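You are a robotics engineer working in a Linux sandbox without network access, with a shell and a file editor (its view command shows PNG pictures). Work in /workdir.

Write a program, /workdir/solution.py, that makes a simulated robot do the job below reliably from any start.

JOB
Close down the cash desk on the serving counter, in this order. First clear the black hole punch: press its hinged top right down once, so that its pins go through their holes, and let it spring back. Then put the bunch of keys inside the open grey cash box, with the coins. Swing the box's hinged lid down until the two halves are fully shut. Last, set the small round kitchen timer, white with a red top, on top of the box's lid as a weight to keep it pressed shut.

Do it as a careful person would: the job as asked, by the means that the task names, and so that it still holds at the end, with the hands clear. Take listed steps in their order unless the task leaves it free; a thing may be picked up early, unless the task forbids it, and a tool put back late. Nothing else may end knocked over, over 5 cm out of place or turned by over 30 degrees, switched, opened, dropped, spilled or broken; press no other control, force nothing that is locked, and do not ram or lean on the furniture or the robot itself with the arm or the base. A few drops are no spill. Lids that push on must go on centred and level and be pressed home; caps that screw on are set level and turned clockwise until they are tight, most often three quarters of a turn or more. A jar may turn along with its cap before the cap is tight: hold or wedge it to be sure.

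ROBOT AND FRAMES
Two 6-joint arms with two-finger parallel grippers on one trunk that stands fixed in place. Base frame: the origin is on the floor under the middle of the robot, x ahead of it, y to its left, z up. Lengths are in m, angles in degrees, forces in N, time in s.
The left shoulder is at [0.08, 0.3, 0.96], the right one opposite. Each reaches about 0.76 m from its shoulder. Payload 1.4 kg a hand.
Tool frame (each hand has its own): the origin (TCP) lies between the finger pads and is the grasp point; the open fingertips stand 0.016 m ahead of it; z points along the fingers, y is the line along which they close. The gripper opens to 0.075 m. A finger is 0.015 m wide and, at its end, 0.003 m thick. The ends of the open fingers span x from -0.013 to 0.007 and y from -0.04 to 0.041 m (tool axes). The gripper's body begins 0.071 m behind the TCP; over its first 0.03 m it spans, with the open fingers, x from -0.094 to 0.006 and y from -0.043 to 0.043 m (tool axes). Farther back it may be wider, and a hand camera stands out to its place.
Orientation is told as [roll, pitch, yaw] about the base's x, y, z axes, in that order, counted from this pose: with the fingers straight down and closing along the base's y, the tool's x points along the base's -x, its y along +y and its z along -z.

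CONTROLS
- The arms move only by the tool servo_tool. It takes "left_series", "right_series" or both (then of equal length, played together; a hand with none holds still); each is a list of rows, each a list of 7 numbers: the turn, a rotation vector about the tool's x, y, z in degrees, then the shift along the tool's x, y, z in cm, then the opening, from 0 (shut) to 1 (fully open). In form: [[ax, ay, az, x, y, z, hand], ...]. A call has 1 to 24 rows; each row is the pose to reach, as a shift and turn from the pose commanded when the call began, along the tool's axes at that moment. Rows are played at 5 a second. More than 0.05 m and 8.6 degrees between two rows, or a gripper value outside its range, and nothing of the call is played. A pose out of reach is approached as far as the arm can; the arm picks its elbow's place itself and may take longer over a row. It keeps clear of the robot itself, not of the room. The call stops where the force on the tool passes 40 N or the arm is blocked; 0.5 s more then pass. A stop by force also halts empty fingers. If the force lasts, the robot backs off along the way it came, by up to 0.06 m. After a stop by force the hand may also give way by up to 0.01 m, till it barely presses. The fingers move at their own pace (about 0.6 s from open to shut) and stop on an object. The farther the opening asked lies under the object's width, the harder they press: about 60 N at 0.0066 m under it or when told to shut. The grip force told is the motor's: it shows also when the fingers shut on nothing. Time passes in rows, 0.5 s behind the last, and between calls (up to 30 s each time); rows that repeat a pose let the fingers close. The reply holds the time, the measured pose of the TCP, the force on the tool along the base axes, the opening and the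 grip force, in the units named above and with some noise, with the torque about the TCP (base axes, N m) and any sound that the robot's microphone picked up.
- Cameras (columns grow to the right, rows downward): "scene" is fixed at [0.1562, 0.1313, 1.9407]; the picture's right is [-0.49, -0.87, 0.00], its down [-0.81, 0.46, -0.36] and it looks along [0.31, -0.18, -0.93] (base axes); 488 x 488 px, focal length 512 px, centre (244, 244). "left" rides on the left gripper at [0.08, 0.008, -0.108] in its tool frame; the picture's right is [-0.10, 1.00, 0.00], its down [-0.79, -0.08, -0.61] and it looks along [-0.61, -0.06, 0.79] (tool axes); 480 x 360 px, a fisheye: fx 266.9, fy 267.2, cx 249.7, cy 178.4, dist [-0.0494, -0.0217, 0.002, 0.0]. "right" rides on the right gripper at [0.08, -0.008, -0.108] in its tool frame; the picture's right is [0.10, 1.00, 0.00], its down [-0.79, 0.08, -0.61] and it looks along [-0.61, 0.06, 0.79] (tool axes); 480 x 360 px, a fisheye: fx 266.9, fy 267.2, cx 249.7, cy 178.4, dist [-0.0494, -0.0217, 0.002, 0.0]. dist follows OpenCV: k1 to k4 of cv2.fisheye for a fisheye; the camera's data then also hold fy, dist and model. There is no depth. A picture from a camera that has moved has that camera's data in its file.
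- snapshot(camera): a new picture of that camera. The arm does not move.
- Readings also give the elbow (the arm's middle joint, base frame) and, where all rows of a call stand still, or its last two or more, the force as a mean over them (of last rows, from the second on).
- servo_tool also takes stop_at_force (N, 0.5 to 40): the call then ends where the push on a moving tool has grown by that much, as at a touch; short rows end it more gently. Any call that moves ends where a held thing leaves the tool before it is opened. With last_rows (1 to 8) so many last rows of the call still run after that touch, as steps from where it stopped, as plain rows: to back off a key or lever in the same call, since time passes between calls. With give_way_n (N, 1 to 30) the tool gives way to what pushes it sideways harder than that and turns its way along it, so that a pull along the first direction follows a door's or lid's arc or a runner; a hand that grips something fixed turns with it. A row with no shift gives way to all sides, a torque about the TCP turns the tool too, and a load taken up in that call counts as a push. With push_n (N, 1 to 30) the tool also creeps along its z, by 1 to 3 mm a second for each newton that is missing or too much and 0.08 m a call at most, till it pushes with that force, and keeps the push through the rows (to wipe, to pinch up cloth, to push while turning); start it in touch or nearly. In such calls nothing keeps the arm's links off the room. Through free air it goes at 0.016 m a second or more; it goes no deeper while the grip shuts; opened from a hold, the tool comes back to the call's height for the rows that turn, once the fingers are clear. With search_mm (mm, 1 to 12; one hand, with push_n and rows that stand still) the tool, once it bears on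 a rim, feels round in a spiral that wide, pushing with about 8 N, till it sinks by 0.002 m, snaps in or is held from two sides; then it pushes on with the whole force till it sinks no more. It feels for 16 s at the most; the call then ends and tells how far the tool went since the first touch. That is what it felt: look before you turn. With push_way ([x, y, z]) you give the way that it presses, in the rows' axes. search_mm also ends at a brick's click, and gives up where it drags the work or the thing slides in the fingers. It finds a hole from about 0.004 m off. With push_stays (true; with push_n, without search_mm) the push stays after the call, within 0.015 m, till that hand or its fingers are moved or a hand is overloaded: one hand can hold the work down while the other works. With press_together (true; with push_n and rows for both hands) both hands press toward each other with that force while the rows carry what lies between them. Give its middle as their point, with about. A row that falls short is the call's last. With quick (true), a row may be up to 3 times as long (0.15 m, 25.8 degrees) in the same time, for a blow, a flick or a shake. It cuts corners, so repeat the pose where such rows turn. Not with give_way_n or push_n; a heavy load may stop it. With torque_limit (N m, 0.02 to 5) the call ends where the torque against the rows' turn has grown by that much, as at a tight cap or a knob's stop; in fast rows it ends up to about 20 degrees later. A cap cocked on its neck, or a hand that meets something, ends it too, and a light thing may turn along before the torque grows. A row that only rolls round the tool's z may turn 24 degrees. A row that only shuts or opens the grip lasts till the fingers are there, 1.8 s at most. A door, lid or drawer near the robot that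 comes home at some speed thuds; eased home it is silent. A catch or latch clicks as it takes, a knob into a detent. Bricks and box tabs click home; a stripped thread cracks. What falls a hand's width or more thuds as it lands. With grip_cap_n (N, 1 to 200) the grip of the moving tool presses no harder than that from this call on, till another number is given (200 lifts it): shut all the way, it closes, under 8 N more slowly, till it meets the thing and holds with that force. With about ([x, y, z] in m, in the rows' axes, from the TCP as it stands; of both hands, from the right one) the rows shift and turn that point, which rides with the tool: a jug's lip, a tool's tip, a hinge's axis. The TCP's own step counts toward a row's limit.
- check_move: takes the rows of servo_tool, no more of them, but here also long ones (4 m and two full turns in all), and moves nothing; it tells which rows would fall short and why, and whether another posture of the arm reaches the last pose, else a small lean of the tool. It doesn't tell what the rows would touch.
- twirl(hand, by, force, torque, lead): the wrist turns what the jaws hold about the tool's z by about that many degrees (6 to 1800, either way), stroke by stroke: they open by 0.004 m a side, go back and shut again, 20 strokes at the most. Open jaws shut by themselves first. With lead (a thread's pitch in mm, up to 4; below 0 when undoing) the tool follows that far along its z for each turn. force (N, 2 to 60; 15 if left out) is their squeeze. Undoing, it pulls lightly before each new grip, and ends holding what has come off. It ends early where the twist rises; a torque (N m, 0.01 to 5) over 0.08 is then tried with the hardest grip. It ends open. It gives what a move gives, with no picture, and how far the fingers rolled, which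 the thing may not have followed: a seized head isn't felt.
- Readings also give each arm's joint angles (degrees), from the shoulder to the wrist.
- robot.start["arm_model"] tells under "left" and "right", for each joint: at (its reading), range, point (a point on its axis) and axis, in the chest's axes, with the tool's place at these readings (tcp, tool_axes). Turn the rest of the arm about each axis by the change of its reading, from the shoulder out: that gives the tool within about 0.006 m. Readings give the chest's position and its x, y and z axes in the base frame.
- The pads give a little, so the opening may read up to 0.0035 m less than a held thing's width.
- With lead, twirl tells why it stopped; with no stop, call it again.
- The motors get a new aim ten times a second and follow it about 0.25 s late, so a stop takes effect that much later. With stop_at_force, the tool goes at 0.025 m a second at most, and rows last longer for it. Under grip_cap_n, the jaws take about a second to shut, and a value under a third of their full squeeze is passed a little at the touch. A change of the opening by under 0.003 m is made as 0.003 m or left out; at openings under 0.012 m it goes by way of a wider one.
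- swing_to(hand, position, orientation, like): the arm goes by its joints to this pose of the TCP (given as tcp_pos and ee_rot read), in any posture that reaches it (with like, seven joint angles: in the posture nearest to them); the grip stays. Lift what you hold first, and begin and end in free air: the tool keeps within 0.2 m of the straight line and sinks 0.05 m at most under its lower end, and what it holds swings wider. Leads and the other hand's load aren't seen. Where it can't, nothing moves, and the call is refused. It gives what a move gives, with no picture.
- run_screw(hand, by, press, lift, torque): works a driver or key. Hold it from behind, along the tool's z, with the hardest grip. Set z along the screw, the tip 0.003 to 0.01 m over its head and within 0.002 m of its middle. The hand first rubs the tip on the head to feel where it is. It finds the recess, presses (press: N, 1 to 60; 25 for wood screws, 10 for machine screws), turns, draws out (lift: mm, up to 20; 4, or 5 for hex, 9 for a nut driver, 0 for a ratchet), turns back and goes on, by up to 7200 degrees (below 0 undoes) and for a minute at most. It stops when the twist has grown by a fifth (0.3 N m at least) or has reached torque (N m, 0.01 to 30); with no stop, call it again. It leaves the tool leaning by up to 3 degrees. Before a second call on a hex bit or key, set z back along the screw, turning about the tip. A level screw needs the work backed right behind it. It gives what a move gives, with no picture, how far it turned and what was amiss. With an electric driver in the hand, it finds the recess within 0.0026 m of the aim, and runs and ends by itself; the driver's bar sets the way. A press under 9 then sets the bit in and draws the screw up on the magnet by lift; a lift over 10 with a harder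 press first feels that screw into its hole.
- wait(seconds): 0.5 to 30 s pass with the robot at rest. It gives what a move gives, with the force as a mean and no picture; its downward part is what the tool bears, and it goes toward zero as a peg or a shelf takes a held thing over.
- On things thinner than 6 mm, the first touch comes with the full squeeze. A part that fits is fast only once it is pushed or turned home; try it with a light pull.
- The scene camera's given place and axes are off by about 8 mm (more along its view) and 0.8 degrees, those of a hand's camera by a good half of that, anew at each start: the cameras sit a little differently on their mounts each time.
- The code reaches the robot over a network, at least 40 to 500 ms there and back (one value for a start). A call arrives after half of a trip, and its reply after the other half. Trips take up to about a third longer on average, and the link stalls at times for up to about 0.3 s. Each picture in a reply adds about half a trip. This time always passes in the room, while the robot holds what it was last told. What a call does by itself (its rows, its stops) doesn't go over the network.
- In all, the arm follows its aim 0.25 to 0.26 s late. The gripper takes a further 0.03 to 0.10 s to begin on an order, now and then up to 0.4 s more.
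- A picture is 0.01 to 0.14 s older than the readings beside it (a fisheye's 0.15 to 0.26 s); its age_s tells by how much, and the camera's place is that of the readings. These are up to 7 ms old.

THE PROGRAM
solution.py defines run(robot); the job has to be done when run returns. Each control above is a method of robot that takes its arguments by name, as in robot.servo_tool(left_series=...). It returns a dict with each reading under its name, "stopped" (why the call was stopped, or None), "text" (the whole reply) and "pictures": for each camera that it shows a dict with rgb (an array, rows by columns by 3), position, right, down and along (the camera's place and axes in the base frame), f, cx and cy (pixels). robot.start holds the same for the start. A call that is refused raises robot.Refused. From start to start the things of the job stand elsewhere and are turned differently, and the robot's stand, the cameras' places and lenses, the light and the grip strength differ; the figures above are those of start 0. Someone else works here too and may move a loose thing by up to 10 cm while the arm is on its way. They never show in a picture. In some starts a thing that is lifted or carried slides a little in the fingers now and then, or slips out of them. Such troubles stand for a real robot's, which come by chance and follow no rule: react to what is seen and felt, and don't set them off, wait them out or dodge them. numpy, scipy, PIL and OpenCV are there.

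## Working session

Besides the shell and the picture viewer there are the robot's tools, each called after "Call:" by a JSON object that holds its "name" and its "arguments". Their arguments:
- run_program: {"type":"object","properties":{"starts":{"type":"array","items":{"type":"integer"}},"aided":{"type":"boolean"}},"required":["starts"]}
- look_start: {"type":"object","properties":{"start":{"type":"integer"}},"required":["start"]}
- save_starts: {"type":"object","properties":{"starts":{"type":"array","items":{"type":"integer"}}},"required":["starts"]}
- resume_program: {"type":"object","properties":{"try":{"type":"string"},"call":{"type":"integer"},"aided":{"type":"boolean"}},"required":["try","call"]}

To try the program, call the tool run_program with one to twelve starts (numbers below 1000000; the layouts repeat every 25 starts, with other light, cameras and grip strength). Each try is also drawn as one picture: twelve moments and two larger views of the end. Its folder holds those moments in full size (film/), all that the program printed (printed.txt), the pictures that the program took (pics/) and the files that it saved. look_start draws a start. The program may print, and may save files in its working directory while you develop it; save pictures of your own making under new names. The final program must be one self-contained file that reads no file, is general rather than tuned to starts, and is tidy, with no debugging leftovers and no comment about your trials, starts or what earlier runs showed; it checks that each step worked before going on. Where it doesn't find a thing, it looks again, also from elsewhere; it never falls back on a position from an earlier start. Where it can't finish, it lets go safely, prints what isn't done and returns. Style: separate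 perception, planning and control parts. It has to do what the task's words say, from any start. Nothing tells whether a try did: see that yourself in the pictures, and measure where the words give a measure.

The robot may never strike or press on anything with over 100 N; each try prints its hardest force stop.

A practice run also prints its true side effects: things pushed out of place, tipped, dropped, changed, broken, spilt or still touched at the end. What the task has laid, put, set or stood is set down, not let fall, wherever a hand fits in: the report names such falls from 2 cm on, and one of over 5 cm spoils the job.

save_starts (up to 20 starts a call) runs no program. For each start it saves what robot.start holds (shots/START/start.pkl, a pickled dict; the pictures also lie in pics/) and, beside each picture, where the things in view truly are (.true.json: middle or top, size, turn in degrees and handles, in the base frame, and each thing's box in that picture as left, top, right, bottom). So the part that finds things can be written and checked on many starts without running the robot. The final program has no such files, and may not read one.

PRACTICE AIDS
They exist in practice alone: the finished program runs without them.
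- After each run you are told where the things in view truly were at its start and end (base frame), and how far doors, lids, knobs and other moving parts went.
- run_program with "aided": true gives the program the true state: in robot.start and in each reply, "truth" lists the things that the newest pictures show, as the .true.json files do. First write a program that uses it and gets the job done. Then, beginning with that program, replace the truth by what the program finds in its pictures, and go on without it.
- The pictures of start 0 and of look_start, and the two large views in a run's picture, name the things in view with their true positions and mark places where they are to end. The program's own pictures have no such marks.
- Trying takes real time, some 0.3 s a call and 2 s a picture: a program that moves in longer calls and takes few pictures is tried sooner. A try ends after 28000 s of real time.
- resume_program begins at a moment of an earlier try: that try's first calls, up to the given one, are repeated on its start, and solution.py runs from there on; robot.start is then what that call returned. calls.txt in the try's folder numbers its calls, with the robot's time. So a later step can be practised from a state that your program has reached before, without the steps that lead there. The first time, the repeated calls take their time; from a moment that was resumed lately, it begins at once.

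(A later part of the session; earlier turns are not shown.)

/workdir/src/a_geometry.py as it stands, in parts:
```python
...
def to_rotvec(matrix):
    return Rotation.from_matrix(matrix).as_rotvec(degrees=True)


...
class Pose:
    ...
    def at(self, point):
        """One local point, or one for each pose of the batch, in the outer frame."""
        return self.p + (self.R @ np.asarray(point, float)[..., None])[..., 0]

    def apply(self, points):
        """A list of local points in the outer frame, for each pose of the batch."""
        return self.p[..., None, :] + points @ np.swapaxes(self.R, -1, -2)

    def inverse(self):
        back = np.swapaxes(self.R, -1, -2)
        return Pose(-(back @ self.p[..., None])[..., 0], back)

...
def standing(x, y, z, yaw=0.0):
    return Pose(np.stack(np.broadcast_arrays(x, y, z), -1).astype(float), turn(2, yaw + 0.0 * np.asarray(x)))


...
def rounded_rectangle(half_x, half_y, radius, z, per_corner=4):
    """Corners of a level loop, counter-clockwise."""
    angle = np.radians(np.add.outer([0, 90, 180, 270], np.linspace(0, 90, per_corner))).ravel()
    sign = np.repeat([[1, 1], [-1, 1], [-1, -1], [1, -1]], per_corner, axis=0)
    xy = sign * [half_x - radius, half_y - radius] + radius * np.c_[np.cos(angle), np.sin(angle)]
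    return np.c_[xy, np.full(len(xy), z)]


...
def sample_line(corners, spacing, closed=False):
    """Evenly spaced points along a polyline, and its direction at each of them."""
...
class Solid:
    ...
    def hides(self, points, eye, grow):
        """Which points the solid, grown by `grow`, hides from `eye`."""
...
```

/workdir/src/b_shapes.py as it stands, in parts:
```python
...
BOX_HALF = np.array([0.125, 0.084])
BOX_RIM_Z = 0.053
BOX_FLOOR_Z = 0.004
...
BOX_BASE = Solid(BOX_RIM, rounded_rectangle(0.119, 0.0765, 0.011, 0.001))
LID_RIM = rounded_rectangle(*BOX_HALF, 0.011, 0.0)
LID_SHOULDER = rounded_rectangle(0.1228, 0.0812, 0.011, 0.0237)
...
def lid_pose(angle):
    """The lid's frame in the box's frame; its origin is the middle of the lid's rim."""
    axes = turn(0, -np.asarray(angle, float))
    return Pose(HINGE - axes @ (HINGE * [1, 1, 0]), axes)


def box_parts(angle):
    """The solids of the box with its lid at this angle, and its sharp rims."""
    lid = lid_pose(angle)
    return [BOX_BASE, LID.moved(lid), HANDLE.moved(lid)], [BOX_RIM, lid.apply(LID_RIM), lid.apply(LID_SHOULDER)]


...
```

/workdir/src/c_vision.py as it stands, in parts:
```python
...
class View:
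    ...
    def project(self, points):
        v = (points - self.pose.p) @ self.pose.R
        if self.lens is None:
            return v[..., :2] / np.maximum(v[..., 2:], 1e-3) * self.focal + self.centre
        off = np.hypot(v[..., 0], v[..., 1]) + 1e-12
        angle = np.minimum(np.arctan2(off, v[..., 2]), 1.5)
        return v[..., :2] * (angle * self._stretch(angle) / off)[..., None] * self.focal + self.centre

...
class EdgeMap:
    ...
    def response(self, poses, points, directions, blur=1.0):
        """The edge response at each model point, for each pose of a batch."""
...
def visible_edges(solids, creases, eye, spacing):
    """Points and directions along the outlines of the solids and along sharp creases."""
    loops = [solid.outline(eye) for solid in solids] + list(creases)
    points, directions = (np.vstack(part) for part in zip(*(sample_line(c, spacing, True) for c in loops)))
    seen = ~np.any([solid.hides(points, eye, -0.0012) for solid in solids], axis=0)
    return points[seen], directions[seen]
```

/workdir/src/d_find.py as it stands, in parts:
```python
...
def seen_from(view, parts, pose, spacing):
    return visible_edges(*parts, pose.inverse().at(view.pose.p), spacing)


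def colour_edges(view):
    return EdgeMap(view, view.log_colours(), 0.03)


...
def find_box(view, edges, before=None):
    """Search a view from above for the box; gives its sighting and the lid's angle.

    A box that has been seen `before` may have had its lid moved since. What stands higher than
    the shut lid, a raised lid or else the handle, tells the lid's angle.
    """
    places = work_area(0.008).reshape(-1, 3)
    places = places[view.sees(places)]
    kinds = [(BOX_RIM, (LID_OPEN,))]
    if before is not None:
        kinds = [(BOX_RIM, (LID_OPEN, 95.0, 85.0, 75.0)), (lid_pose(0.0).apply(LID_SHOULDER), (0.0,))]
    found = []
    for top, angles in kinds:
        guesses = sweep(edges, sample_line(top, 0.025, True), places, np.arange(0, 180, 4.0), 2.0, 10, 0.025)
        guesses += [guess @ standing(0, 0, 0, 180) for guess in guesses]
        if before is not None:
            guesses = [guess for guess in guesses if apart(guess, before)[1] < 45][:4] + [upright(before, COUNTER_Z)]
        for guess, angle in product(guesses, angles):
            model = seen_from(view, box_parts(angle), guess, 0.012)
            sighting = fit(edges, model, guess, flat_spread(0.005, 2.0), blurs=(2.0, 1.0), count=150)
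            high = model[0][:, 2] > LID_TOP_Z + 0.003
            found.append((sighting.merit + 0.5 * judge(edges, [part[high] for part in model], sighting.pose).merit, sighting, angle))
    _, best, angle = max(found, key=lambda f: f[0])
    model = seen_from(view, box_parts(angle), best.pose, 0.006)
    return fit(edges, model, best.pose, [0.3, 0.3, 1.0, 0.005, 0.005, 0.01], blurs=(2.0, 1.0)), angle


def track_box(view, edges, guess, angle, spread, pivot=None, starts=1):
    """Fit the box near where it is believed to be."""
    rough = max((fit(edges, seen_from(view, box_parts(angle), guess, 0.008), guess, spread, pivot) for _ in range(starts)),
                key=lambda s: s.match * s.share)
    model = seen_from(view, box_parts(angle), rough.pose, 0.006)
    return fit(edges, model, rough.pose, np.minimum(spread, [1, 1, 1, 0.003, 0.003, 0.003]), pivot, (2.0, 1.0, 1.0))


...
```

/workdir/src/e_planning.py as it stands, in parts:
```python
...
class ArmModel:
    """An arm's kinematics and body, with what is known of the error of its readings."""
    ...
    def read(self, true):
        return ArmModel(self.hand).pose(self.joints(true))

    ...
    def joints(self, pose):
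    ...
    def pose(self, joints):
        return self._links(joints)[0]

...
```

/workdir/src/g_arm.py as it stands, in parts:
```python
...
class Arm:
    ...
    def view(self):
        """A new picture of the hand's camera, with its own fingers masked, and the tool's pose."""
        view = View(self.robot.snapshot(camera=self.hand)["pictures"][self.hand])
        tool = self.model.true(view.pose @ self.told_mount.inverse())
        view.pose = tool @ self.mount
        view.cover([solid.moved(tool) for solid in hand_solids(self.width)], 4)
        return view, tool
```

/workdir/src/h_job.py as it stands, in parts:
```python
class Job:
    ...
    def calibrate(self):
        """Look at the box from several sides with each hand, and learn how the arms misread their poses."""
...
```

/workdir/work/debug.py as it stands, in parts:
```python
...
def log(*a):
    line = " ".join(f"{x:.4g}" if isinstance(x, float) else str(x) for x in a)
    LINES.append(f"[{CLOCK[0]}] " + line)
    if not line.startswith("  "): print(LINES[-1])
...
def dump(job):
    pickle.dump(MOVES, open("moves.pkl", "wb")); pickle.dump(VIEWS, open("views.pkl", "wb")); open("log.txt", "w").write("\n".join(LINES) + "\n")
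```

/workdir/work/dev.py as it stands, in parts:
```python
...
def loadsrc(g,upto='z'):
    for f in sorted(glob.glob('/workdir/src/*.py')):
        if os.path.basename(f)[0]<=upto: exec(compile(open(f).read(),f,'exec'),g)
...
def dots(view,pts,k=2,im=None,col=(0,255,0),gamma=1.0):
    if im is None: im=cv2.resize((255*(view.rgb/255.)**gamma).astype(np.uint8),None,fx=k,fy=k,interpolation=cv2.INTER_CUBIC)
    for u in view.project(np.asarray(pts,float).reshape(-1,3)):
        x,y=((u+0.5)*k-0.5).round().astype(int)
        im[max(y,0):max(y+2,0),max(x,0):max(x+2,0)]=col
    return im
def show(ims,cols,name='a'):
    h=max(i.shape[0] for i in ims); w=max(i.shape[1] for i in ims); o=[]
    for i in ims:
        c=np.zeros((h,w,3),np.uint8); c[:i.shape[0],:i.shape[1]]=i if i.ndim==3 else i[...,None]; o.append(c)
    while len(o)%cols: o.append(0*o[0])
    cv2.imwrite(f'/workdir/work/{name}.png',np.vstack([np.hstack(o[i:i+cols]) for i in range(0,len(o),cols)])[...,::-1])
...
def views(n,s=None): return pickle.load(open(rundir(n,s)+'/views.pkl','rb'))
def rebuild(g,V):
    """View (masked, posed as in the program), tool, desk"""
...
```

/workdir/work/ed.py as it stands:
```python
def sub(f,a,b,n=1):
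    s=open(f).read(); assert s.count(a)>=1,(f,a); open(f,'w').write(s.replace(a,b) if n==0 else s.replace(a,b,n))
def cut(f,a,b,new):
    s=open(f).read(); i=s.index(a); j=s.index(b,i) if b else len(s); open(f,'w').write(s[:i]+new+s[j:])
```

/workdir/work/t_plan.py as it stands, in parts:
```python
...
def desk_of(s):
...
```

Call:
{"name": "run_program", "arguments": {"starts": [0]}}

```text
start 0: the program ran to its end; ended at 24 s after 10 calls; force stops 0; side effects: none; picture: runs/015_start0/film.png
truly, at the start (base frame, m): hole punch lever middle [0.51, 0.26, 0.938], turned to -0.0 degrees (shut 0.0, open 16.0); bunch of keys middle [0.481, -0.286, 0.883], turned 82.0 degrees; cash box top [0.507, -0.05, 0.884], turned -93.0 degrees; cash box lid middle [0.637, -0.056, 1.014], turned to 105.0 degrees (shut 0.0, open 105.0); kitchen timer middle [0.489, 0.132, 0.897], turned -92.0 degrees; hole punch middle [0.52, 0.26, 0.899], turned -90.0 degrees; coin middle [0.484, -0.126, 0.885], turned -109.0 degrees; dial middle [0.489, 0.132, 0.928], turned to 0.0 degrees (shut 0.0, open 355.0); coin middle [0.483, -0.076, 0.885], turned -69.0 degrees; coin middle [0.534, -0.124, 0.885], turned 91.0 degrees; coin middle [0.533, -0.074, 0.885], turned 131.0 degrees; cash box middle [0.507, -0.05, 0.906], turned -93.0 degrees; coin middle [0.481, -0.026, 0.885], turned -29.0 degrees; coin middle [0.48, 0.024, 0.885], turned 11.0 degrees; card reader cancel key middle [0.64, -0.411, 0.905], slid to -0.0 (shut 0.0, open 0.002); coin middle [0.53, 0.026, 0.885], turned -149.0 degrees
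truly, at the end (base frame, m): hole punch lever middle [0.51, 0.26, 0.938], turned to -0.0 degrees (shut 0.0, open 16.0); bunch of keys middle [0.481, -0.286, 0.883], turned 82.0 degrees; cash box top [0.507, -0.05, 0.884], turned -93.0 degrees; cash box lid middle [0.637, -0.056, 1.014], turned to 105.0 degrees (shut 0.0, open 105.0); kitchen timer middle [0.489, 0.132, 0.897], turned -92.0 degrees; hole punch middle [0.52, 0.26, 0.899], turned -90.0 degrees; dial middle [0.489, 0.132, 0.928], turned to 0.0 degrees (shut 0.0, open 355.0); desk bell middle [0.57, 0.62, 0.911], turned 90.0 degrees
truly, parts that move: hole punch lever turns from 0 (shut) to 16 (open) degrees: -0 at the start, -0 to -0 on the way, -0 at the end; cash box lid turns from 0 (shut) to 105 (open) degrees: 105 at the start, 105 to 105 on the way, 105 at the end; dial turns from 0 (shut) to 355 (open) degrees: 0 at the start, 0 to 0 on the way, 0 at the end; card reader cancel key slides from 0 (shut) to 2 (open) mm: -0 at the start, -0 to -0 on the way, -0 at the end; card reader enter key slides from 0 (shut) to 2 (open) mm: -0 at the start, -0 to -0 on the way, -0 at the end; card reader five key slides from 0 (shut) to 2 (open) mm: -0 at the start, -0 to -0 on the way, -0 at the end
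e': [0.01, 0.04, -0.01], 'right_width': 0.075, 'right_grip_force': 0.1, 'right_joint angles': [0.2, 8.9, 0.0, 26.2, 59.0, 90.3, 0.2], 'right_elbow': [0.1211, -0.2999, 1.221], "right joints allow a turn about the tool's z of": [110.0, -110.0], 'chest position': [-0.0001, -0.0001, 0.9598], 'chest axes': [[1.0, 0.0, 0.0], [0.0, 1.0, 0.0], [0.0, 0.0, 1.0]]}
lag [-0.8  0.6 -2.8] [ 0.1  0.1 -0.1]
ASK [0, 10, 18, 60, 0, 0] 
 clock: 21.4
left_tcp_pos: [0.2318, 0.4216, 1.0161]
left_ee_rot: [0.2, -14.6, 19.9]
left_contact_force: [0.3, -0.5, 0.3]
left_wrist_torque: [0.05, 0.0, 0.01]
left_width: 0.075
left_grip_force: 0.0
left_joint angles: [-35.1, -16.5, 0.0, 109.6, 72.7, 86.4, -14.7]
left_elbow: [0.0151, 0.2681, 1.213]
right_tcp_pos: [0.436, -0.2994, 1.4212]
right_ee_rot: [168.8, -89.5, -168.9]
right_contact_force: [0.9, 0.0, 0.3]
right_wrist_torque: [0.06, 0.06, 0.02]
right_width: 0.075
right_grip_force: 0.1
right_joint angles: [0.2, 12.7, 0.0, 14.1, 62.7, 90.3, 0.1]
right_elbow: [0.138, -0.2999, 1.2181]
right joints allow a turn about the tool's z of: [110.0, -110.0]
chest position: [-0.0001, -0.0001, 0.9598]
chest axes: [[1.0, 0.0, 0.0], [0.0, 1.0, 0.0], [0.0, 0.0, 1.0]]
{'stopped': None, 'clock': 21.4, 'right_tcp_pos': [0.436, -0.2994, 1.4212], 'right_ee_rot': [168.8, -89.5, -168.9], 'right_contact_force': [0.9, 0.0, 0.3], 'right_wrist_torque': [0.06, 0.06, 0.02], 'right_width': 0.075, 'right_grip_force': 0.1, 'right_joint angles': [0.2, 12.7, 0.0, 14.1, 62.7, 90.3, 0.1], 'right_elbow': [0.138, -0.2999, 1.2181], "right joints allow a turn about the tool's z of": [110.0, -110.0], 'chest position': [-0.0001, -0.0001, 0.9598], 'chest axes': [[1.0, 0.0, 0.0], [0.0, 1.0, 0.0], [0.0, 0.0, 1.0]]}
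lag [ 6.1  0.6 -9.2] [ 0.1  1.5 -0.1]
clock: 22.2
left_tcp_pos: [0.2318, 0.4216, 1.0161]
left_ee_rot: [0.2, -14.6, 19.9]
left_contact_force: [0.3, 0.0, -1.1]
left_wrist_torque: [0.04, -0.08, 0.02]
left_width: 0.075
left_grip_force: 0.0
left_joint angles: [-35.1, -16.5, 0.0, 109.6, 72.7, 86.4, -14.7]
left_elbow: [0.0151, 0.2681, 1.213]
right_tcp_pos: [0.436, -0.2994, 1.4212]
right_ee_rot: [169.1, -89.5, -169.2]
right_contact_force: [0.9, -1.2, -0.3]
right_wrist_torque: [0.0, 0.05, 0.04]
right_width: 0.075
right_grip_force: 0.1
right_joint angles: [0.2, 12.7, 0.0, 14.1, 62.7, 90.3, 0.1]
right_elbow: [0.138, -0.2999, 1.2181]
right hand out of reach, approached as far as the arm can: row 1 (row 1: the arm can't take that pose from t
lag [  6.1   0.6 -29.2]
lag [  3.3   1.8 -23.8]
```

```bash
cd /workdir; grep -v -E "^left_|^chest|^right_(el|wr|wi|gr|co)|^\{" runs/015_start0/printed.txt | cut -c1-700
```

```text
ASK [0, 0, 50, 86, 0, 0] 
 clock: 9.5
right_tcp_pos: [0.3654, -0.3004, 1.2245]
right_ee_rot: [-0.2, -44.2, 0.2]
right_joint angles: [0.0, 0.1, 0.0, 50.0, 85.8, 90.1, -0.1]
right joints allow a turn about the tool's z of: [120.0, -120.0]
lag [-0.3 -0.4 -0.2] [-0.1 -0.2  0.1]
ASK [0, 0, 50, 96, 0, 0] 
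 clock: 10.9
right_tcp_pos: [0.3602, -0.3004, 1.2175]
right_ee_rot: [-0.1, -42.3, 0.1]
right_joint angles: [0.0, -0.3, 0.0, 51.2, 86.8, 90.0, -0.1]
right hand out of reach, approached as far as the arm can: row 4 (row 4: joint 4 at its end (1 is at the shoulder); short by 0.003 m and 1.0 degrees)
right joints allow a turn about the tool's z of: [120.0, -120.0]
lag [31.7 -0.4 13.4] [-0.1 -8.3  0. ]
ASK [0, 0, 50, 70, 0, 0] 
 clock: 14.1
right_tcp_pos: [0.4334, -0.2996, 1.2946]
right_ee_rot: [0.2, -67.5, -0.1]
right_joint angles: [0.0, -0.2, 0.0, 50.3, 62.4, 89.8, 0.0]
right joints allow a turn about the tool's z of: [120.0, -120.0]
lag [17.1  0.4 24.4] [ 0.1 -7.5  0.1]
clock: 15.0
right_tcp_pos: [0.4163, -0.2992, 1.2711]
right_ee_rot: [0.3, -60.3, 0.0]
right_joint angles: [-0.1, 0.3, 0.0, 49.4, 70.0, 89.6, -0.1]
lag [-0.   0.8  0.9] [ 0.1 -0.3  0.3]
ASK [0, 10, 24, 60, 0, 0] 
 clock: 18.2
right_tcp_pos: [0.4494, -0.2994, 1.3946]
right_ee_rot: [1.9, -85.9, -2.0]
right_joint angles: [0.2, 8.9, 0.0, 26.2, 59.0, 90.3, 0.2]
right joints allow a turn about the tool's z of: [110.0, -110.0]
lag [-0.8  0.6 -2.8] [ 0.1  0.1 -0.1]
ASK [0, 10, 18, 60, 0, 0] 
 clock: 21.4
right_tcp_pos: [0.436, -0.2994, 1.4212]
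right_ee_rot: [168.8, -89.5, -168.9]
right_joint angles: [0.2, 12.7, 0.0, 14.1, 62.7, 90.3, 0.1]
right joints allow a turn about the tool's z of: [110.0, -110.0]
lag [ 6.1  0.6 -9.2] [ 0.1  1.5 -0.1]
clock: 22.2
right_tcp_pos: [0.436, -0.2994, 1.4212]
right_ee_rot: [169.1, -89.5, -169.2]
right_joint angles: [0.2, 12.7, 0.0, 14.1, 62.7, 90.3, 0.1]
right hand out of reach, approached as far as the arm can: row 1 (row 1: the arm can't take that pose from t
lag [  6.1   0.6 -29.2]
lag [  3.3   1.8 -23.8]
```

```bash
cd /workdir/work; cat > t_cal.py <<'E'
from dev import *
loadsrc(globals())
np.set_printoptions(precision=1, suppress=True, linewidth=200)
TRUE={14:(0.528,-0.107,96.0),2:(0.544,-0.105,101.0)}
ims=[]
for s,calls in ((14,(16,19,22,25,29)),(2,(16,19,22,24,27,30,51,54,57))):
    box=standing(TRUE[s][0],TRUE[s][1],.88,TRUE[s][2])
    for V in views(14,s):
        if V['n'] in calls:
            V['arms'][V['cam']]['err']=np.zeros(6); V['arms'][V['cam']]['base']=ArmModel(V['cam']).base
            v,t,d=rebuild(globals(),V); E=colour_edges(v)
            ss=[track_box(v,E,box,105,[2.5]*3+[.012]*3,t.p,starts=3) for _ in range(3)]
            for k in ss:
                tt=box@k.pose.inverse()@t
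                print(s,V['n'],f'{k.match:.2f} {k.share:.2f}','dp',1000*(tt.p-t.p),'dR',to_rotvec(tt.R@t.R.T),'dJ',ArmModel('right').joints(tt)-ArmModel('right').joints(t),'J',ArmModel('right').joints(t).round())
            k=max(ss,key=lambda k:k.match)
            ims.append(dots(v,k.pose.apply(seen_from(v,box_parts(105),k.pose,.006)[0]),1))
show(ims[:12],4)
E
OMP_NUM_THREADS=1 python3 t_cal.py
```

```text
14 16 0.41 0.92 dp [-20.5  -5.5  10.9] dR [ 0.7 -8.1 -1.3] dJ [  2.5 -10.5  12.   -9.5  -4.3  -1.1] J [ 20.  -6.  72.  73.  13. 112.]
14 16 0.41 0.92 dp [-20.3  -5.3  11.2] dR [ 0.7 -8.  -1.3] dJ [  2.5 -10.3  11.7  -9.3  -4.3  -1.1] J [ 20.  -6.  72.  73.  13. 112.]
14 16 0.42 0.92 dp [-20.5  -5.4  10.8] dR [ 0.7 -8.1 -1.3] dJ [  2.6 -10.5  12.   -9.6  -4.4  -1.1] J [ 20.  -6.  72.  73.  13. 112.]
14 19 0.47 0.89 dp [ -2.4 -11.1   0.9] dR [ 0.6 -0.3  1.2] dJ [-1.8  3.4 -5.4  6.6  1.1  5.5] J [-20.  28.  54.  87.  57.  68.]
14 19 0.48 0.89 dp [ -2.3 -11.3   1. ] dR [ 0.6 -0.3  1.2] dJ [-1.9  3.5 -5.6  6.8  1.1  5.5] J [-20.  28.  54.  87.  57.  68.]
14 19 0.48 0.89 dp [ -2.3 -11.3   1. ] dR [ 0.6 -0.3  1.2] dJ [-1.9  3.5 -5.5  6.7  1.1  5.5] J [-20.  28.  54.  87.  57.  68.]
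14 22 0.46 0.91 dp [-8.  -0.2  5.1] dR [ 3.  -2.  -1.9] dJ [ 0.7 -3.5  3.9 -3.1 -0.3 -3. ] J [ 33.   9.  56.  83. -13.  78.]
14 22 0.46 0.91 dp [-7.9 -0.4  5.7] dR [ 3.  -2.  -1.9] dJ [ 0.6 -3.3  3.5 -2.8 -0.2 -2.9] J [ 33.   9.  56.  83. -13.  78.]
14 22 0.46 0.91 dp [-7.9 -0.4  5.9] dR [ 3.  -2.  -1.8] dJ [ 0.6 -3.3  3.4 -2.7 -0.1 -2.9] J [ 33.   9.  56.  83. -13.  78.]
14 25 0.46 0.95 dp [-2.7 -4.2  0.5] dR [-1.  -1.1 -0.2] dJ [-0.8 -0.9  0.7 -0.2 -0.1  1.3] J [-29.   3.  98.  64.  57.  38.]
14 25 0.46 0.95 dp [-2.9 -4.1  0.6] dR [-1.1 -1.2 -0.2] dJ [-0.8 -1.   0.7 -0.2 -0.2  1.3] J [-29.   3.  98.  64.  57.  38.]
14 25 0.46 0.95 dp [-2.7 -4.3  0.4] dR [-1.  -1.1 -0.2] dJ [-0.8 -0.9  0.7 -0.2 -0.1  1.3] J [-29.   3.  98.  64.  57.  38.]
14 29 0.48 0.93 dp [-20.7  -0.5  13.2] dR [  1.  -10.   -1.7] dJ [  5.4 -10.7  14.6 -11.9  -8.6  -2.4] J [35.  5. 65. 77. -9. 96.]
14 29 0.47 0.93 dp [-21.4   2.7  14.4] dR [  0.4 -10.1  -1.8] dJ [  6.3  -9.9  13.5 -11.1  -9.7  -2.9] J [35.  5. 65. 77. -9. 96.]
14 29 0.47 0.92 dp [-20.8  -2.3  13.8] dR [  1.3 -10.   -1.6] dJ [  5.  -11.   14.8 -12.   -8.   -2.2] J [35.  5. 65. 77. -9. 96.]
2 16 0.43 0.93 dp [-14.9  -2.1  10.4] dR [ 0.1 -6.2  0.2] dJ [ 1.7 -7.8  9.7 -7.5 -2.7  0.5] J [ 22.   2.  64.  73.  13. 111.]
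2 16 0.43 0.93 dp [-15.   -2.2   9.7] dR [ 0.2 -6.3  0.2] dJ [ 1.7 -8.  10.1 -7.8 -2.7  0.5] J [ 22.   2.  64.  73.  13. 111.]
2 16 0.43 0.93 dp [-14.9  -2.   10.3] dR [ 0.1 -6.2  0.2] dJ [ 1.8 -7.9  9.7 -7.6 -2.8  0.5] J [ 22.   2.  64.  73.  13. 111.]
2 19 0.46 0.91 dp [-0.2 -1.9  1.2] dR [ 0.8 -1.3  0.6] dJ [-0.5  0.4 -0.3  1.   1.3  2.2] J [-20.  35.  54.  84.  63.  61.]
2 19 0.47 0.90 dp [-2.6 -7.1  5.7] dR [ 0.5 -0.6  0.2] dJ [-1.2  1.3 -3.2  4.1  0.8  2.9] J [-20.  35.  54.  84.  63.  61.]
2 19 0.46 0.91 dp [-0.1 -2.   1.3] dR [ 0.8 -1.3  0.6] dJ [-0.5  0.5 -0.5  1.2  1.3  2.3] J [-20.  35.  54.  84.  63.  61.]
2 22 0.59 0.78 dp [-0.3 -4.2  3.7] dR [1.6 0.2 0.7] dJ [-1.6  1.1 -2.9  2.   2.6  1. ] J [12. 23. 37. 88. 12. 84.]
2 22 0.59 0.78 dp [-0.4 -4.1  3.9] dR [1.6 0.2 0.7] dJ [-1.5  1.1 -3.1  2.1  2.6  1. ] J [12. 23. 37. 88. 12. 84.]
2 22 0.59 0.78 dp [-0.4 -4.   3.4] dR [1.6 0.2 0.7] dJ [-1.5  0.8 -2.3  1.6  2.6  1. ] J [12. 23. 37. 88. 12. 84.]
2 24 0.49 0.82 dp [-1.7 -2.6  2.9] dR [1.4 0.  0.2] dJ [-1.   0.1 -0.5  0.8  1.8  0.4] J [ -3.  19.  51.  81.  37. 115.]
2 24 0.49 0.82 dp [-1.5 -2.7  3. ] dR [ 1.4 -0.   0.2] dJ [-1.   0.2 -0.7  0.9  1.8  0.5] J [ -3.  19.  51.  81.  37. 115.]
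2 24 0.49 0.82 dp [-1.4 -2.9  2.9] dR [1.5 0.  0.2] dJ [-1.1  0.2 -0.8  1.   1.9  0.5] J [ -3.  19.  51.  81.  37. 115.]
2 27 0.42 1.00 dp [ 0.8 -0.8  0.9] dR [ 0.4 -1.6  0.5] dJ [-0.3  0.2  0.1 -0.2  1.3  1.4] J [-29.  20.  94.  56.  64.  29.]
2 27 0.42 1.00 dp [ 0.6 -0.8  0.6] dR [ 0.5 -1.6  0.5] dJ [-0.4  0.1  0.3 -0.3  1.3  1.4] J [-29.  20.  94.  56.  64.  29.]
2 27 0.42 1.00 dp [ 0.6 -0.9  0.6] dR [ 0.5 -1.6  0.5] dJ [-0.4  0.1  0.3 -0.3  1.3  1.4] J [-29.  20.  94.  56.  64.  29.]
2 30 0.49 0.80 dp [ 1.2 -2.3  6.1] dR [1.  0.8 0.5] dJ [-1.   2.7 -6.   3.9  1.8  0.6] J [15. 17. 49. 79. 14. 99.]
2 30 0.49 0.79 dp [ 1.9 -1.9  7. ] dR [0.8 0.9 0.5] dJ [-1.   3.6 -7.7  5.   1.7  0.7] J [15. 17. 49. 79. 14. 99.]
2 30 0.49 0.80 dp [ 1.3 -2.3  6.1] dR [1.  0.8 0.5] dJ [-1.   2.7 -6.1  4.   1.8  0.6] J [15. 17. 49. 79. 14. 99.]
2 51 0.51 0.89 dp [-1.2 -3.7  4.1] dR [1.4 0.3 0.2] dJ [-1.3  0.1 -1.1  1.1  2.1  0.4] J [ 14.   6.  66.  71.  18. 109.]
2 51 0.51 0.89 dp [-0.7 -4.1  4.7] dR [1.4 0.3 0.3] dJ [-1.4  0.4 -1.7  1.5  2.2  0.6] J [ 14.   6.  66.  71.  18. 109.]
2 51 0.51 0.88 dp [-0.9 -3.9  4.5] dR [1.4 0.3 0.3] dJ [-1.4  0.3 -1.4  1.3  2.2  0.5] J [ 14.   6.  66.  71.  18. 109.]
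2 54 0.49 0.90 dp [-4.6 -0.3  0.9] dR [ 0.6 -1.1  0.6] dJ [-1.  -1.3  1.5 -0.8  1.8  0.3] J [-18. -17. 120.  27.  41.   9.]
2 54 0.49 0.90 dp [-4.6 -0.3  0.9] dR [ 0.6 -1.1  0.6] dJ [-1.  -1.3  1.5 -0.9  1.8  0.4] J [-18. -17. 120.  27.  41.   9.]
2 54 0.50 0.90 dp [-4.7 -0.3  0.7] dR [ 0.7 -1.1  0.5] dJ [-1.  -1.3  1.5 -0.9  1.8  0.3] J [-18. -17. 120.  27.  41.   9.]
2 57 0.54 0.69 dp [-13.9   2.7  11. ] dR [-0.  -0.9 -0.8] dJ [ 0.6 -3.3  1.6  0.1 -0.9 -1.3] J [ -0.  13.  57.  72.  32. -34.]
2 57 0.54 0.69 dp [-13.9   2.7  11. ] dR [-0.1 -0.9 -0.9] dJ [ 0.7 -3.3  1.6  0.1 -1.  -1.3] J [ -0.  13.  57.  72.  32. -34.]
2 57 0.54 0.69 dp [-13.9   2.7  11.1] dR [-0.1 -0.9 -0.8] dJ [ 0.6 -3.3  1.6  0.1 -1.  -1.3] J [ -0.  13.  57.  72.  32. -34.]
```

View /workdir/work/a.png

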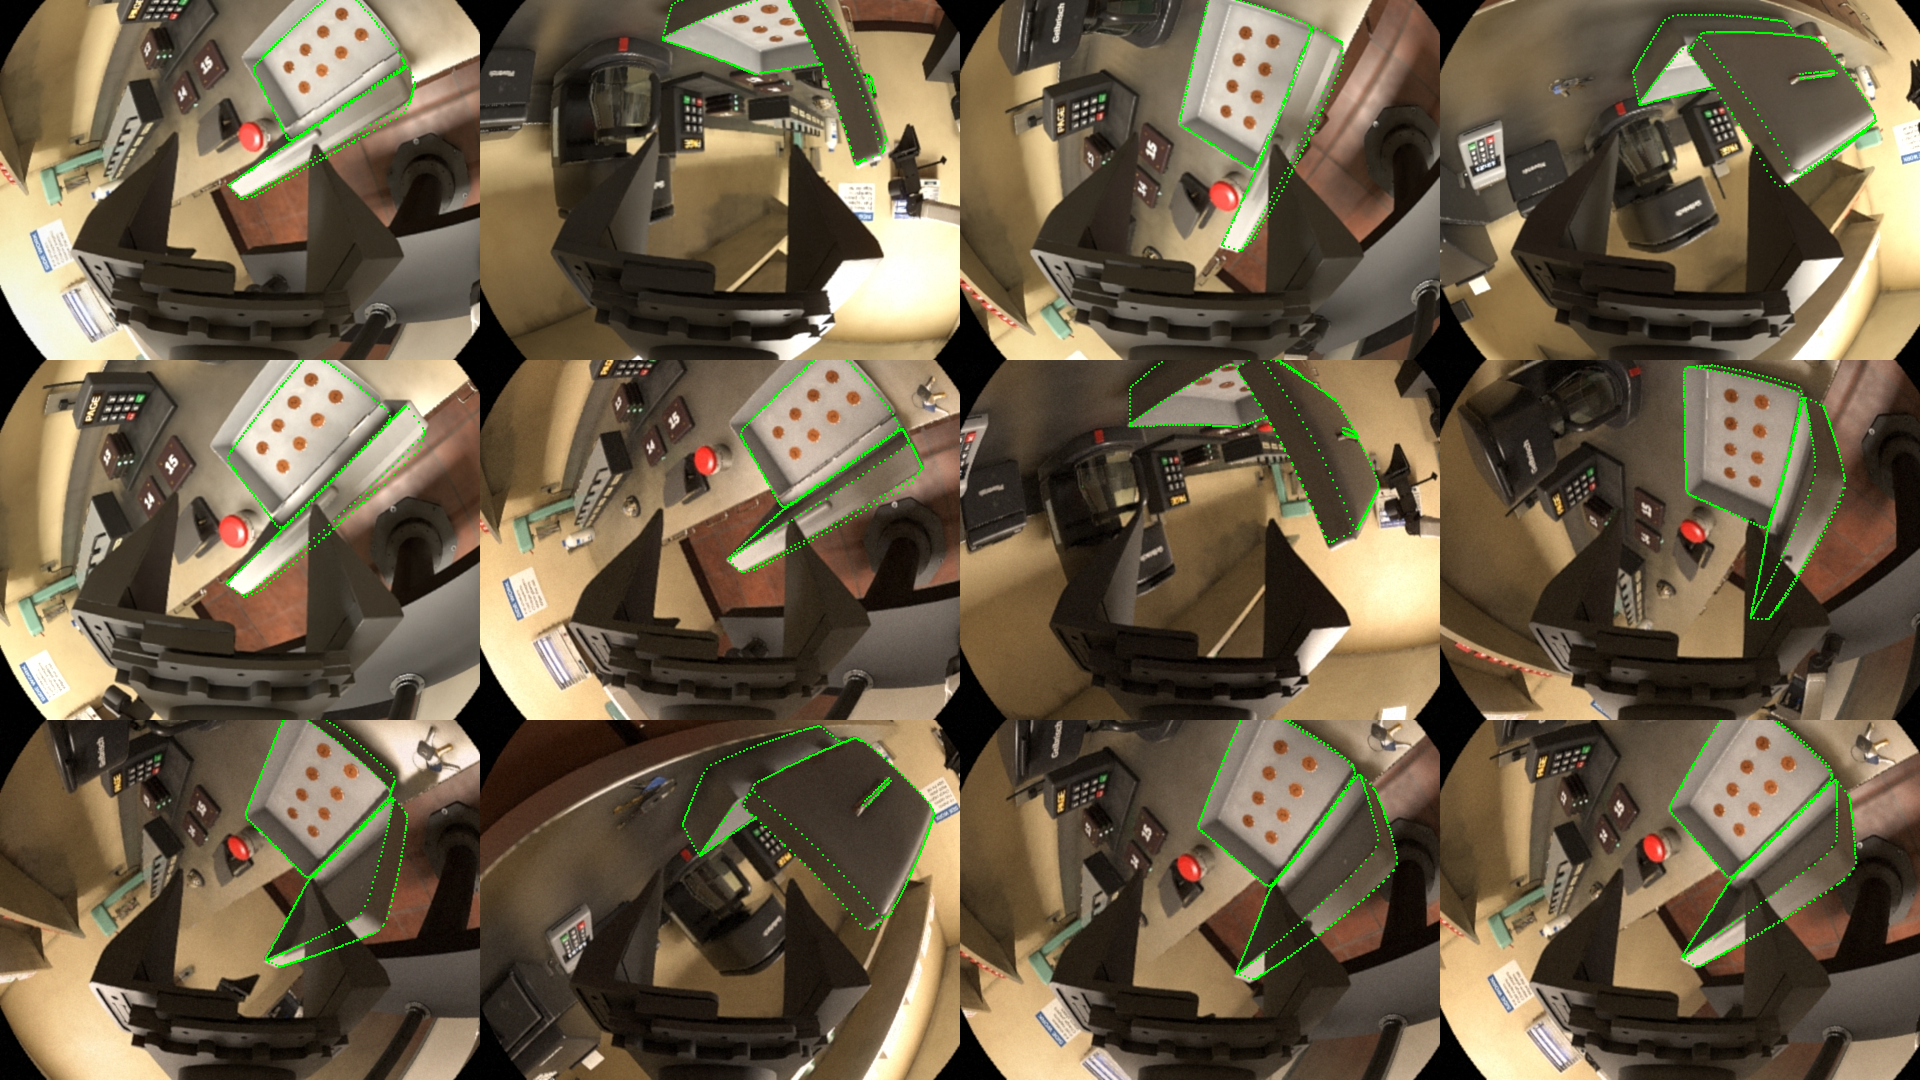

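```bash
cd /workdir/work; cat > t_k.py <<'E'
from dev import *
loadsrc(globals())
ims=[]
for n,s,c in ((14,2,22),(14,2,51),(14,0,None),(14,3,None)):
    Vs=[V for V in views(n,s) if V['cam']!='scene' and (c is None or V['n']==c)]
    V=Vs[0] if c else Vs[1]
    v,t,d=rebuild(globals(),V); E=colour_edges(v)
    k=max([track_box(v,E,d.box,105,[2.5]*3+[.012]*3,t.p,starts=3) for _ in range(2)],key=lambda k:k.match)
    im=dots(v,k.pose.apply(seen_from(v,box_parts(105),k.pose,.012)[0]),3)
    im=dots(v,k.pose.apply(sample_line(rounded_rectangle(.117,.0745,.01,.003),.012,True)[0]),3,im,(255,0,255))
    im=dots(v,(k.pose@lid_pose(105.)).apply(sample_line(rounded_rectangle(.120,.079,.01,.024),.012,True)[0]),3,im,(0,255,255))
    u=v.project(k.pose.at([0,.04,.07]))*3; x=int(np.clip(u[0]-450,0,540)); y=int(np.clip(u[1]-350,0,380))
    ims.append(im[y:y+700,x:x+900])
show(ims,2)
E
OMP_NUM_THREADS=1 python3 t_k.py
```

```text
(no output)
```

View /workdir/work/a.png

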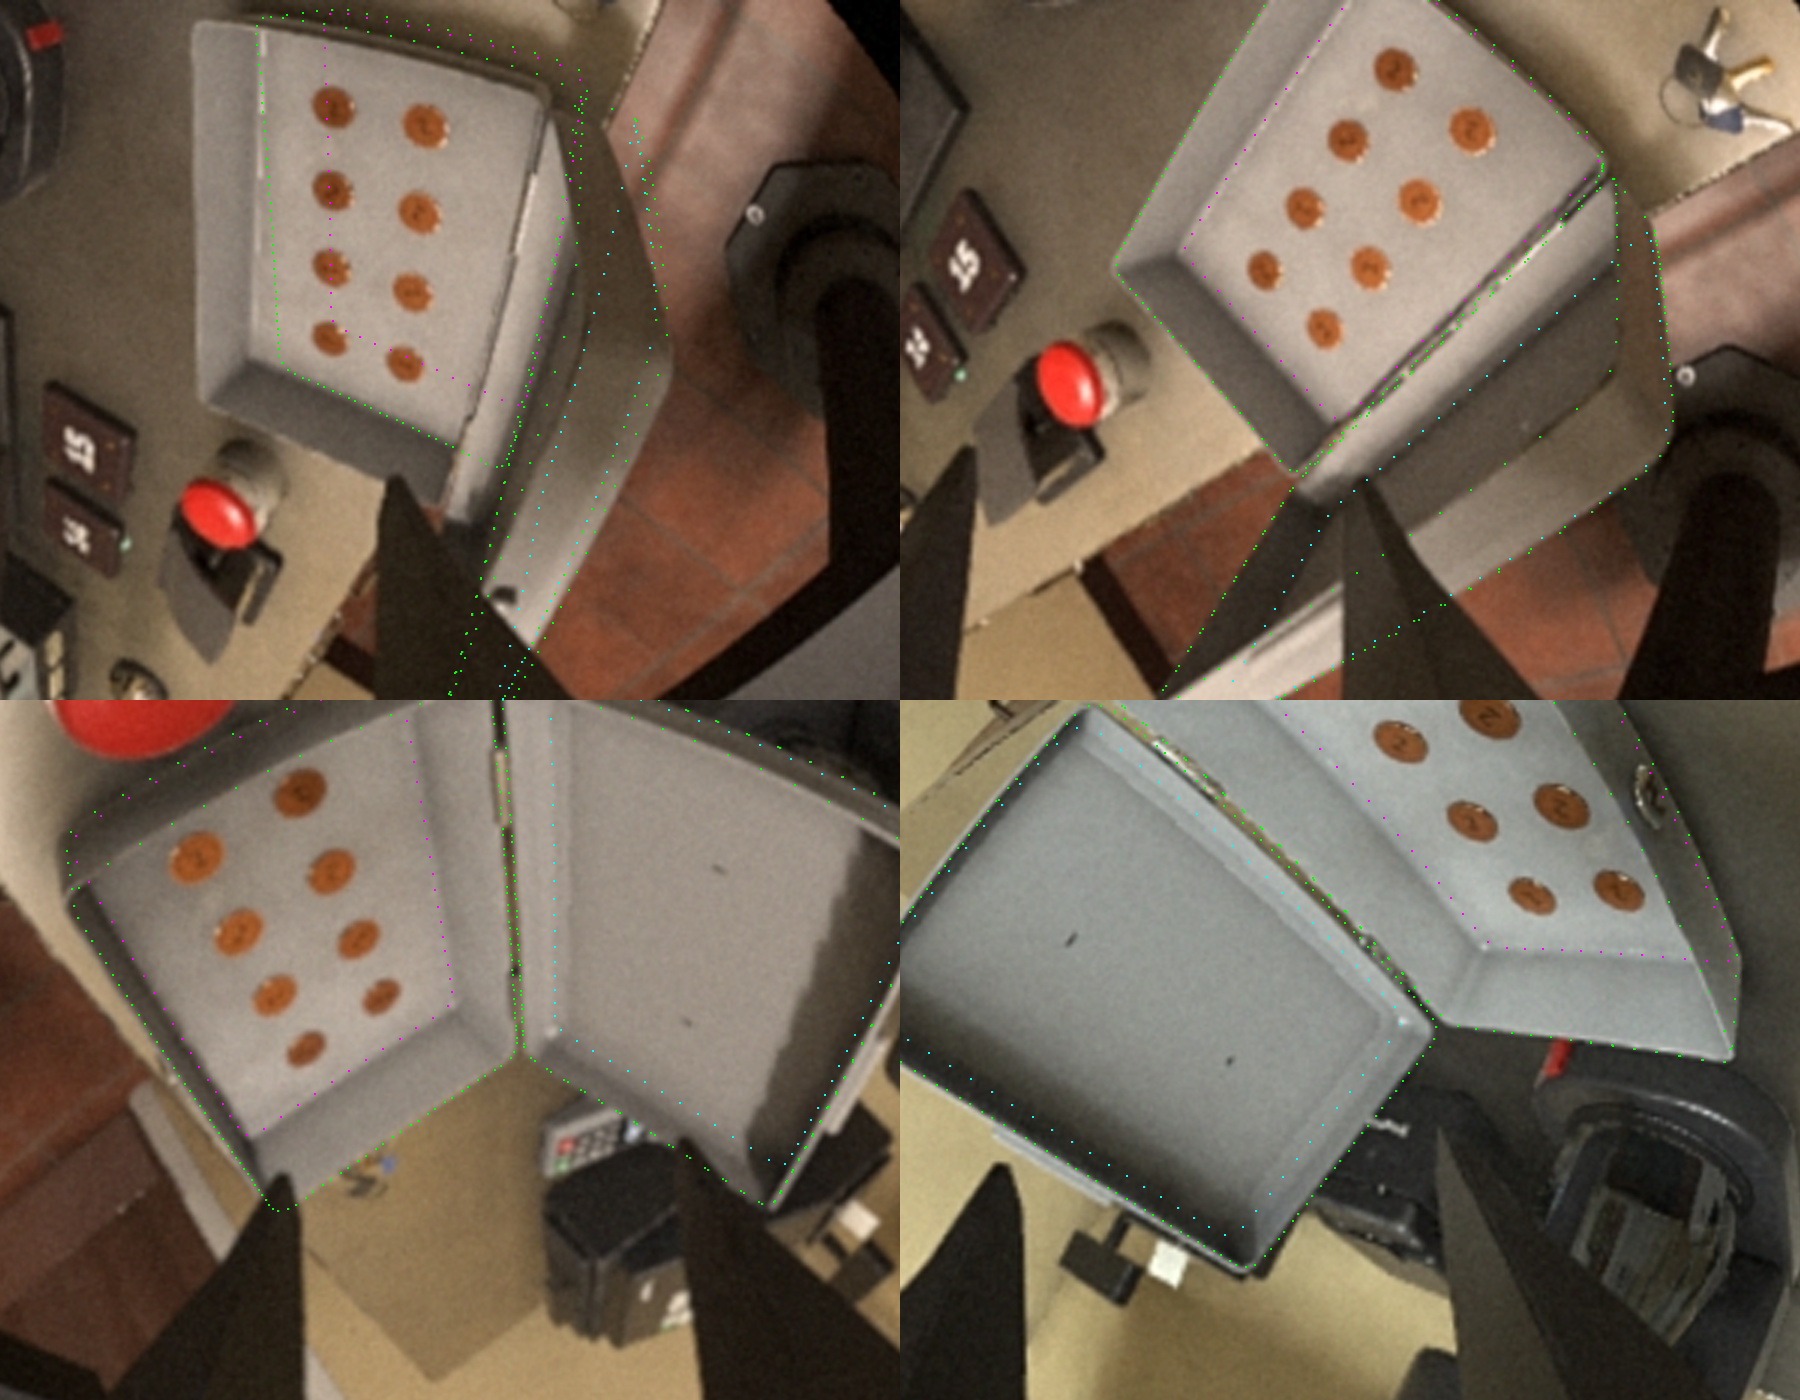

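```bash
cd /workdir/work; cat t_plan.py | head -20; python3 - <<'E'
from ed import *
sub('../src/b_shapes.py','LID_RIM = rounded','BOX_FLOOR = rounded_rectangle(0.1185, 0.0765, 0.008, BOX_FLOOR_Z)\nLID_RIM = rounded')
sub('../src/d_find.py','def colour_edges(view):','''def box_edges(view, pose, angle, spacing):
    """The box's edges as the view has them, with those of its floor that show through the opening."""
    parts, eye = box_parts(angle), pose.inverse().at(view.pose.p)
    floor = sample_line(BOX_FLOOR, spacing, True)
    at_rim = floor[0] + (eye - floor[0]) * (BOX_RIM_Z - BOX_FLOOR_Z) / max(eye[2] - BOX_FLOOR_Z, 1e-3)
    seen = np.all(np.abs(at_rim[:, :2]) < BOX_HALF - 0.004, axis=1) & ~parts[0][1].hides(floor[0], eye, 0.0)
    return [np.vstack([outer, inner[seen]]) for outer, inner in zip(visible_edges(*parts, eye, spacing), floor)]


def colour_edges(view):''')
sub('../src/d_find.py','seen_from(view, box_parts(angle), guess, 0.012)','box_edges(view, guess, angle, 0.012)')
sub('../src/d_find.py','seen_from(view, box_parts(angle), best.pose, 0.006)','box_edges(view, best.pose, angle, 0.006)')
sub('../src/d_find.py','seen_from(view, box_parts(angle), guess, 0.008)','box_edges(view, guess, angle, 0.008)')
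sub('../src/d_find.py','seen_from(view, box_parts(angle), rough.pose, 0.006)','box_edges(view, rough.pose, angle, 0.006)')
E
cat > calset.py <<'E'
from t_plan import *
import re
def calset(runs):
    for n in runs:
        for d in sorted(glob.glob(f'/workdir/runs/{n:03d}_*')):
            s=int(d.split('start')[1]); L=open(d+'/log.txt').read()
            calls=[int(x) for x in re.findall(r'\[(\d+)\]   cal ',L)]
            out=[]
            for V in views(n,s):
                if V['n'] in calls:
                    V['arms'][V['cam']]['err']=np.zeros(6); V['arms'][V['cam']]['base']=ArmModel(V['cam']).base
                    out.append(V)
            yield n,s,desk_of(s%25).box,out
E
cat > t_k.py <<'E'
from calset import *
G=globals(); import t_plan
ref={}; acc=[]
for n,s,box,Vs in calset((11,12,13,14)):
    looks=[]
    for V in Vs:
        v,t,d=rebuild(G,V); E=colour_edges(v)
        ss=[track_box(v,E,box,105,[2]*3+[.008]*3,t.p) for _ in range(4)]
        k=max(ss,key=lambda k:k.match*k.share)
        ref[n,s,V['n']]=(k.pose.p,k.pose.R,k.match,k.share)
        looks.append((V['cam'],ArmModel(V['cam']).joints(t),k.pose.inverse()@t))
        # floor scan
        eye=k.pose.inverse().at(v.pose.p); row=[]
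        for dz in (.002,.004,.006):
          for dd in np.arange(-.004,.0041,.001):
            f=sample_line(rounded_rectangle(.1185+dd,.0765+dd,.008,dz),.004,True)
            r=f[0]+(eye-f[0])*(BOX_RIM_Z-dz)/(eye[2]-dz); ok=np.all(np.abs(r[:,:2])<BOX_HALF-.008,1)&~box_parts(105)[0][1].hides(f[0],eye,0)
            R=E.response(k.pose[None],*f)[0]; a=np.abs(f[1][:,0])>.9
            row.append([R[ok&a].sum(),R[ok&~a].sum()])
        acc.append(row)
    m,p,mis=calibrate(looks,box)
    print(n,s,len(Vs),f'misfit {mis:.1f}',1000*(p.p-box.p)[:2],np.round([ref[n,s,V['n']][2] for V in Vs],2),m['left'].joint_error.round(1),m['right'].joint_error.round(1),flush=True)
print(np.mean(acc,0).T.reshape(2,3,9).round(1))
pickle.dump(ref,open('calref.pkl','wb'))
E
OMP_NUM_THREADS=1 timeout 570 python3 t_k.py
```

```text
from dev import *; loadsrc(globals(),'f')
np.set_printoptions(precision=0,suppress=True,linewidth=200)
def desk_of(s):
    T=true(s)
    for h in ('left','right'):
        f=f'/workdir/shots/{s}/pics/000_{h}.true.json'
        T={**things(json.load(open(f))['things']),**T}
    for k in (s+25,s-25):
        if 0<=k<40: T={**true(k),**T}
    P=lambda n,y=0: standing(*T[n]['centre'][:2],.88,T[n]['yaw']+y) if n in T else None
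    d=Desk(P('cash box'),LID_OPEN,P('hole punch',90),P('kitchen timer'),P('bunch of keys')); d.extend(); return d
A={h:ArmModel(h) for h in SIDES}
def tilt(P): return np.degrees(np.arccos(-P.R[...,2,2]))
if __name__=='__main__':
  for s in map(int,sys.argv[2:]):
    d=desk_of(s); t=time.time(); o=f'{s:2d} yaw {d.box.yaw:4.0f}'
    if 'p' in sys.argv[1]:
        p=cheapest(plan_punch_press(a,d) for a in A.values()); o+=f' | punch {p.hand[0]} {p.cost:.1f} t{tilt(p.poses[2]):.0f}'
    if 'k' in sys.argv[1] and d.keys is not None:
        p=plan_key_grasp(A['right'],d); g=p.poses[2]; k=g.inverse()@d.keys
11 0 6 misfit 3.8 [-3.  2.] [1. 1. 0. 0. 1. 1.] [ 0. -1.  0.  2.  1.  0.] [ 0.  3. -1.  4. -0.  2.]
11 14 6 misfit 2.1 [1. 3.] [0. 1. 1. 0. 1. 1.] [ 0.  1. -0.  4.  1.  2.] [ 1.  0. -2. -1. -1. -2.]
11 16 6 misfit 1.1 [2. 0.] [1. 1. 1. 1. 0. 1.] [-0. -0. -0.  1.  1. -0.] [-0. -0. -0.  1. -1.  1.]
11 3 6 misfit 1.1 [-1. -3.] [1. 0. 1. 1. 1. 1.] [ 0. -0.  0.  1.  0. -0.] [-0.  1. -0.  2. -2. -3.]
11 5 6 misfit 0.8 [ 0. -2.] [1. 1. 1. 1. 1. 1.] [ 0. -1.  0. -2. -1.  2.] [-1. -0.  0.  2.  1. -2.]
11 9 6 misfit 1.2 [-1. -1.] [0. 0. 0. 0. 0. 1.] [-0. -0.  0.  0. -1. -2.] [ 0.  0.  0.  1.  0. -0.]
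12 0 6 misfit 3.7 [-4.  2.] [1. 1. 1. 0. 1. 1.] [ 0. -0.  0.  2.  1.  0.] [ 0.  2. -0.  4. -0.  2.]
12 14 6 misfit 1.8 [0. 4.] [0. 1. 1. 0. 1. 1.] [ 0.  1. -0.  4.  1.  2.] [ 1.  0. -1. -1. -1. -2.]
12 16 6 misfit 1.1 [2. 0.] [1. 1. 1. 1. 0. 1.] [-0. -0. -0.  1.  1. -0.] [-0. -0.  0.  1. -1.  1.]
12 2 6 misfit 2.2 [5. 0.] [0. 1. 0. 0. 1. 0.] [-0. -1.  1. -2.  2. -0.] [-0. -0.  1. -1.  1.  0.]
12 3 6 misfit 1.3 [-0. -2.] [1. 0. 1. 0. 1. 1.] [ 0. -0.  0.  1.  0. -0.] [-0.  1. -0.  2. -2. -3.]
12 5 6 misfit 0.8 [ 0. -2.] [1. 1. 1. 1. 1. 1.] [-0. -1.  0. -2. -1.  2.] [-1.  0.  0.  2.  1. -2.]
12 7 6 misfit 3.2 [5. 5.] [1. 1. 1. 1. 1. 1.] [ 0.  0.  0.  1.  0. -4.] [ 0. -1.  1. -2. -0.  1.]
12 9 6 misfit 1.4 [-1. -0.] [0. 0. 0. 0. 0. 1.] [-0. -0.  0. -0. -1. -2.] [ 0.  0.  0.  1.  0. -0.]
13 14 6 misfit 1.6 [-0.  4.] [0. 1. 1. 0. 1. 1.] [ 0.  1. -0.  4.  1.  2.] [ 1. -0. -1. -1. -0. -2.]
13 16 6 misfit 1.9 [ 4. -0.] [1. 1. 1. 1. 0. 1.] [ 0. -0. -1.  1.  1. -0.] [-0. -0.  0.  0. -1.  1.]
13 2 6 misfit 2.2 [4. 1.] [0. 1. 0. 0. 1. 0.] [-0. -1.  0. -1.  2. -0.] [-0. -0.  1. -1.  1.  0.]
```

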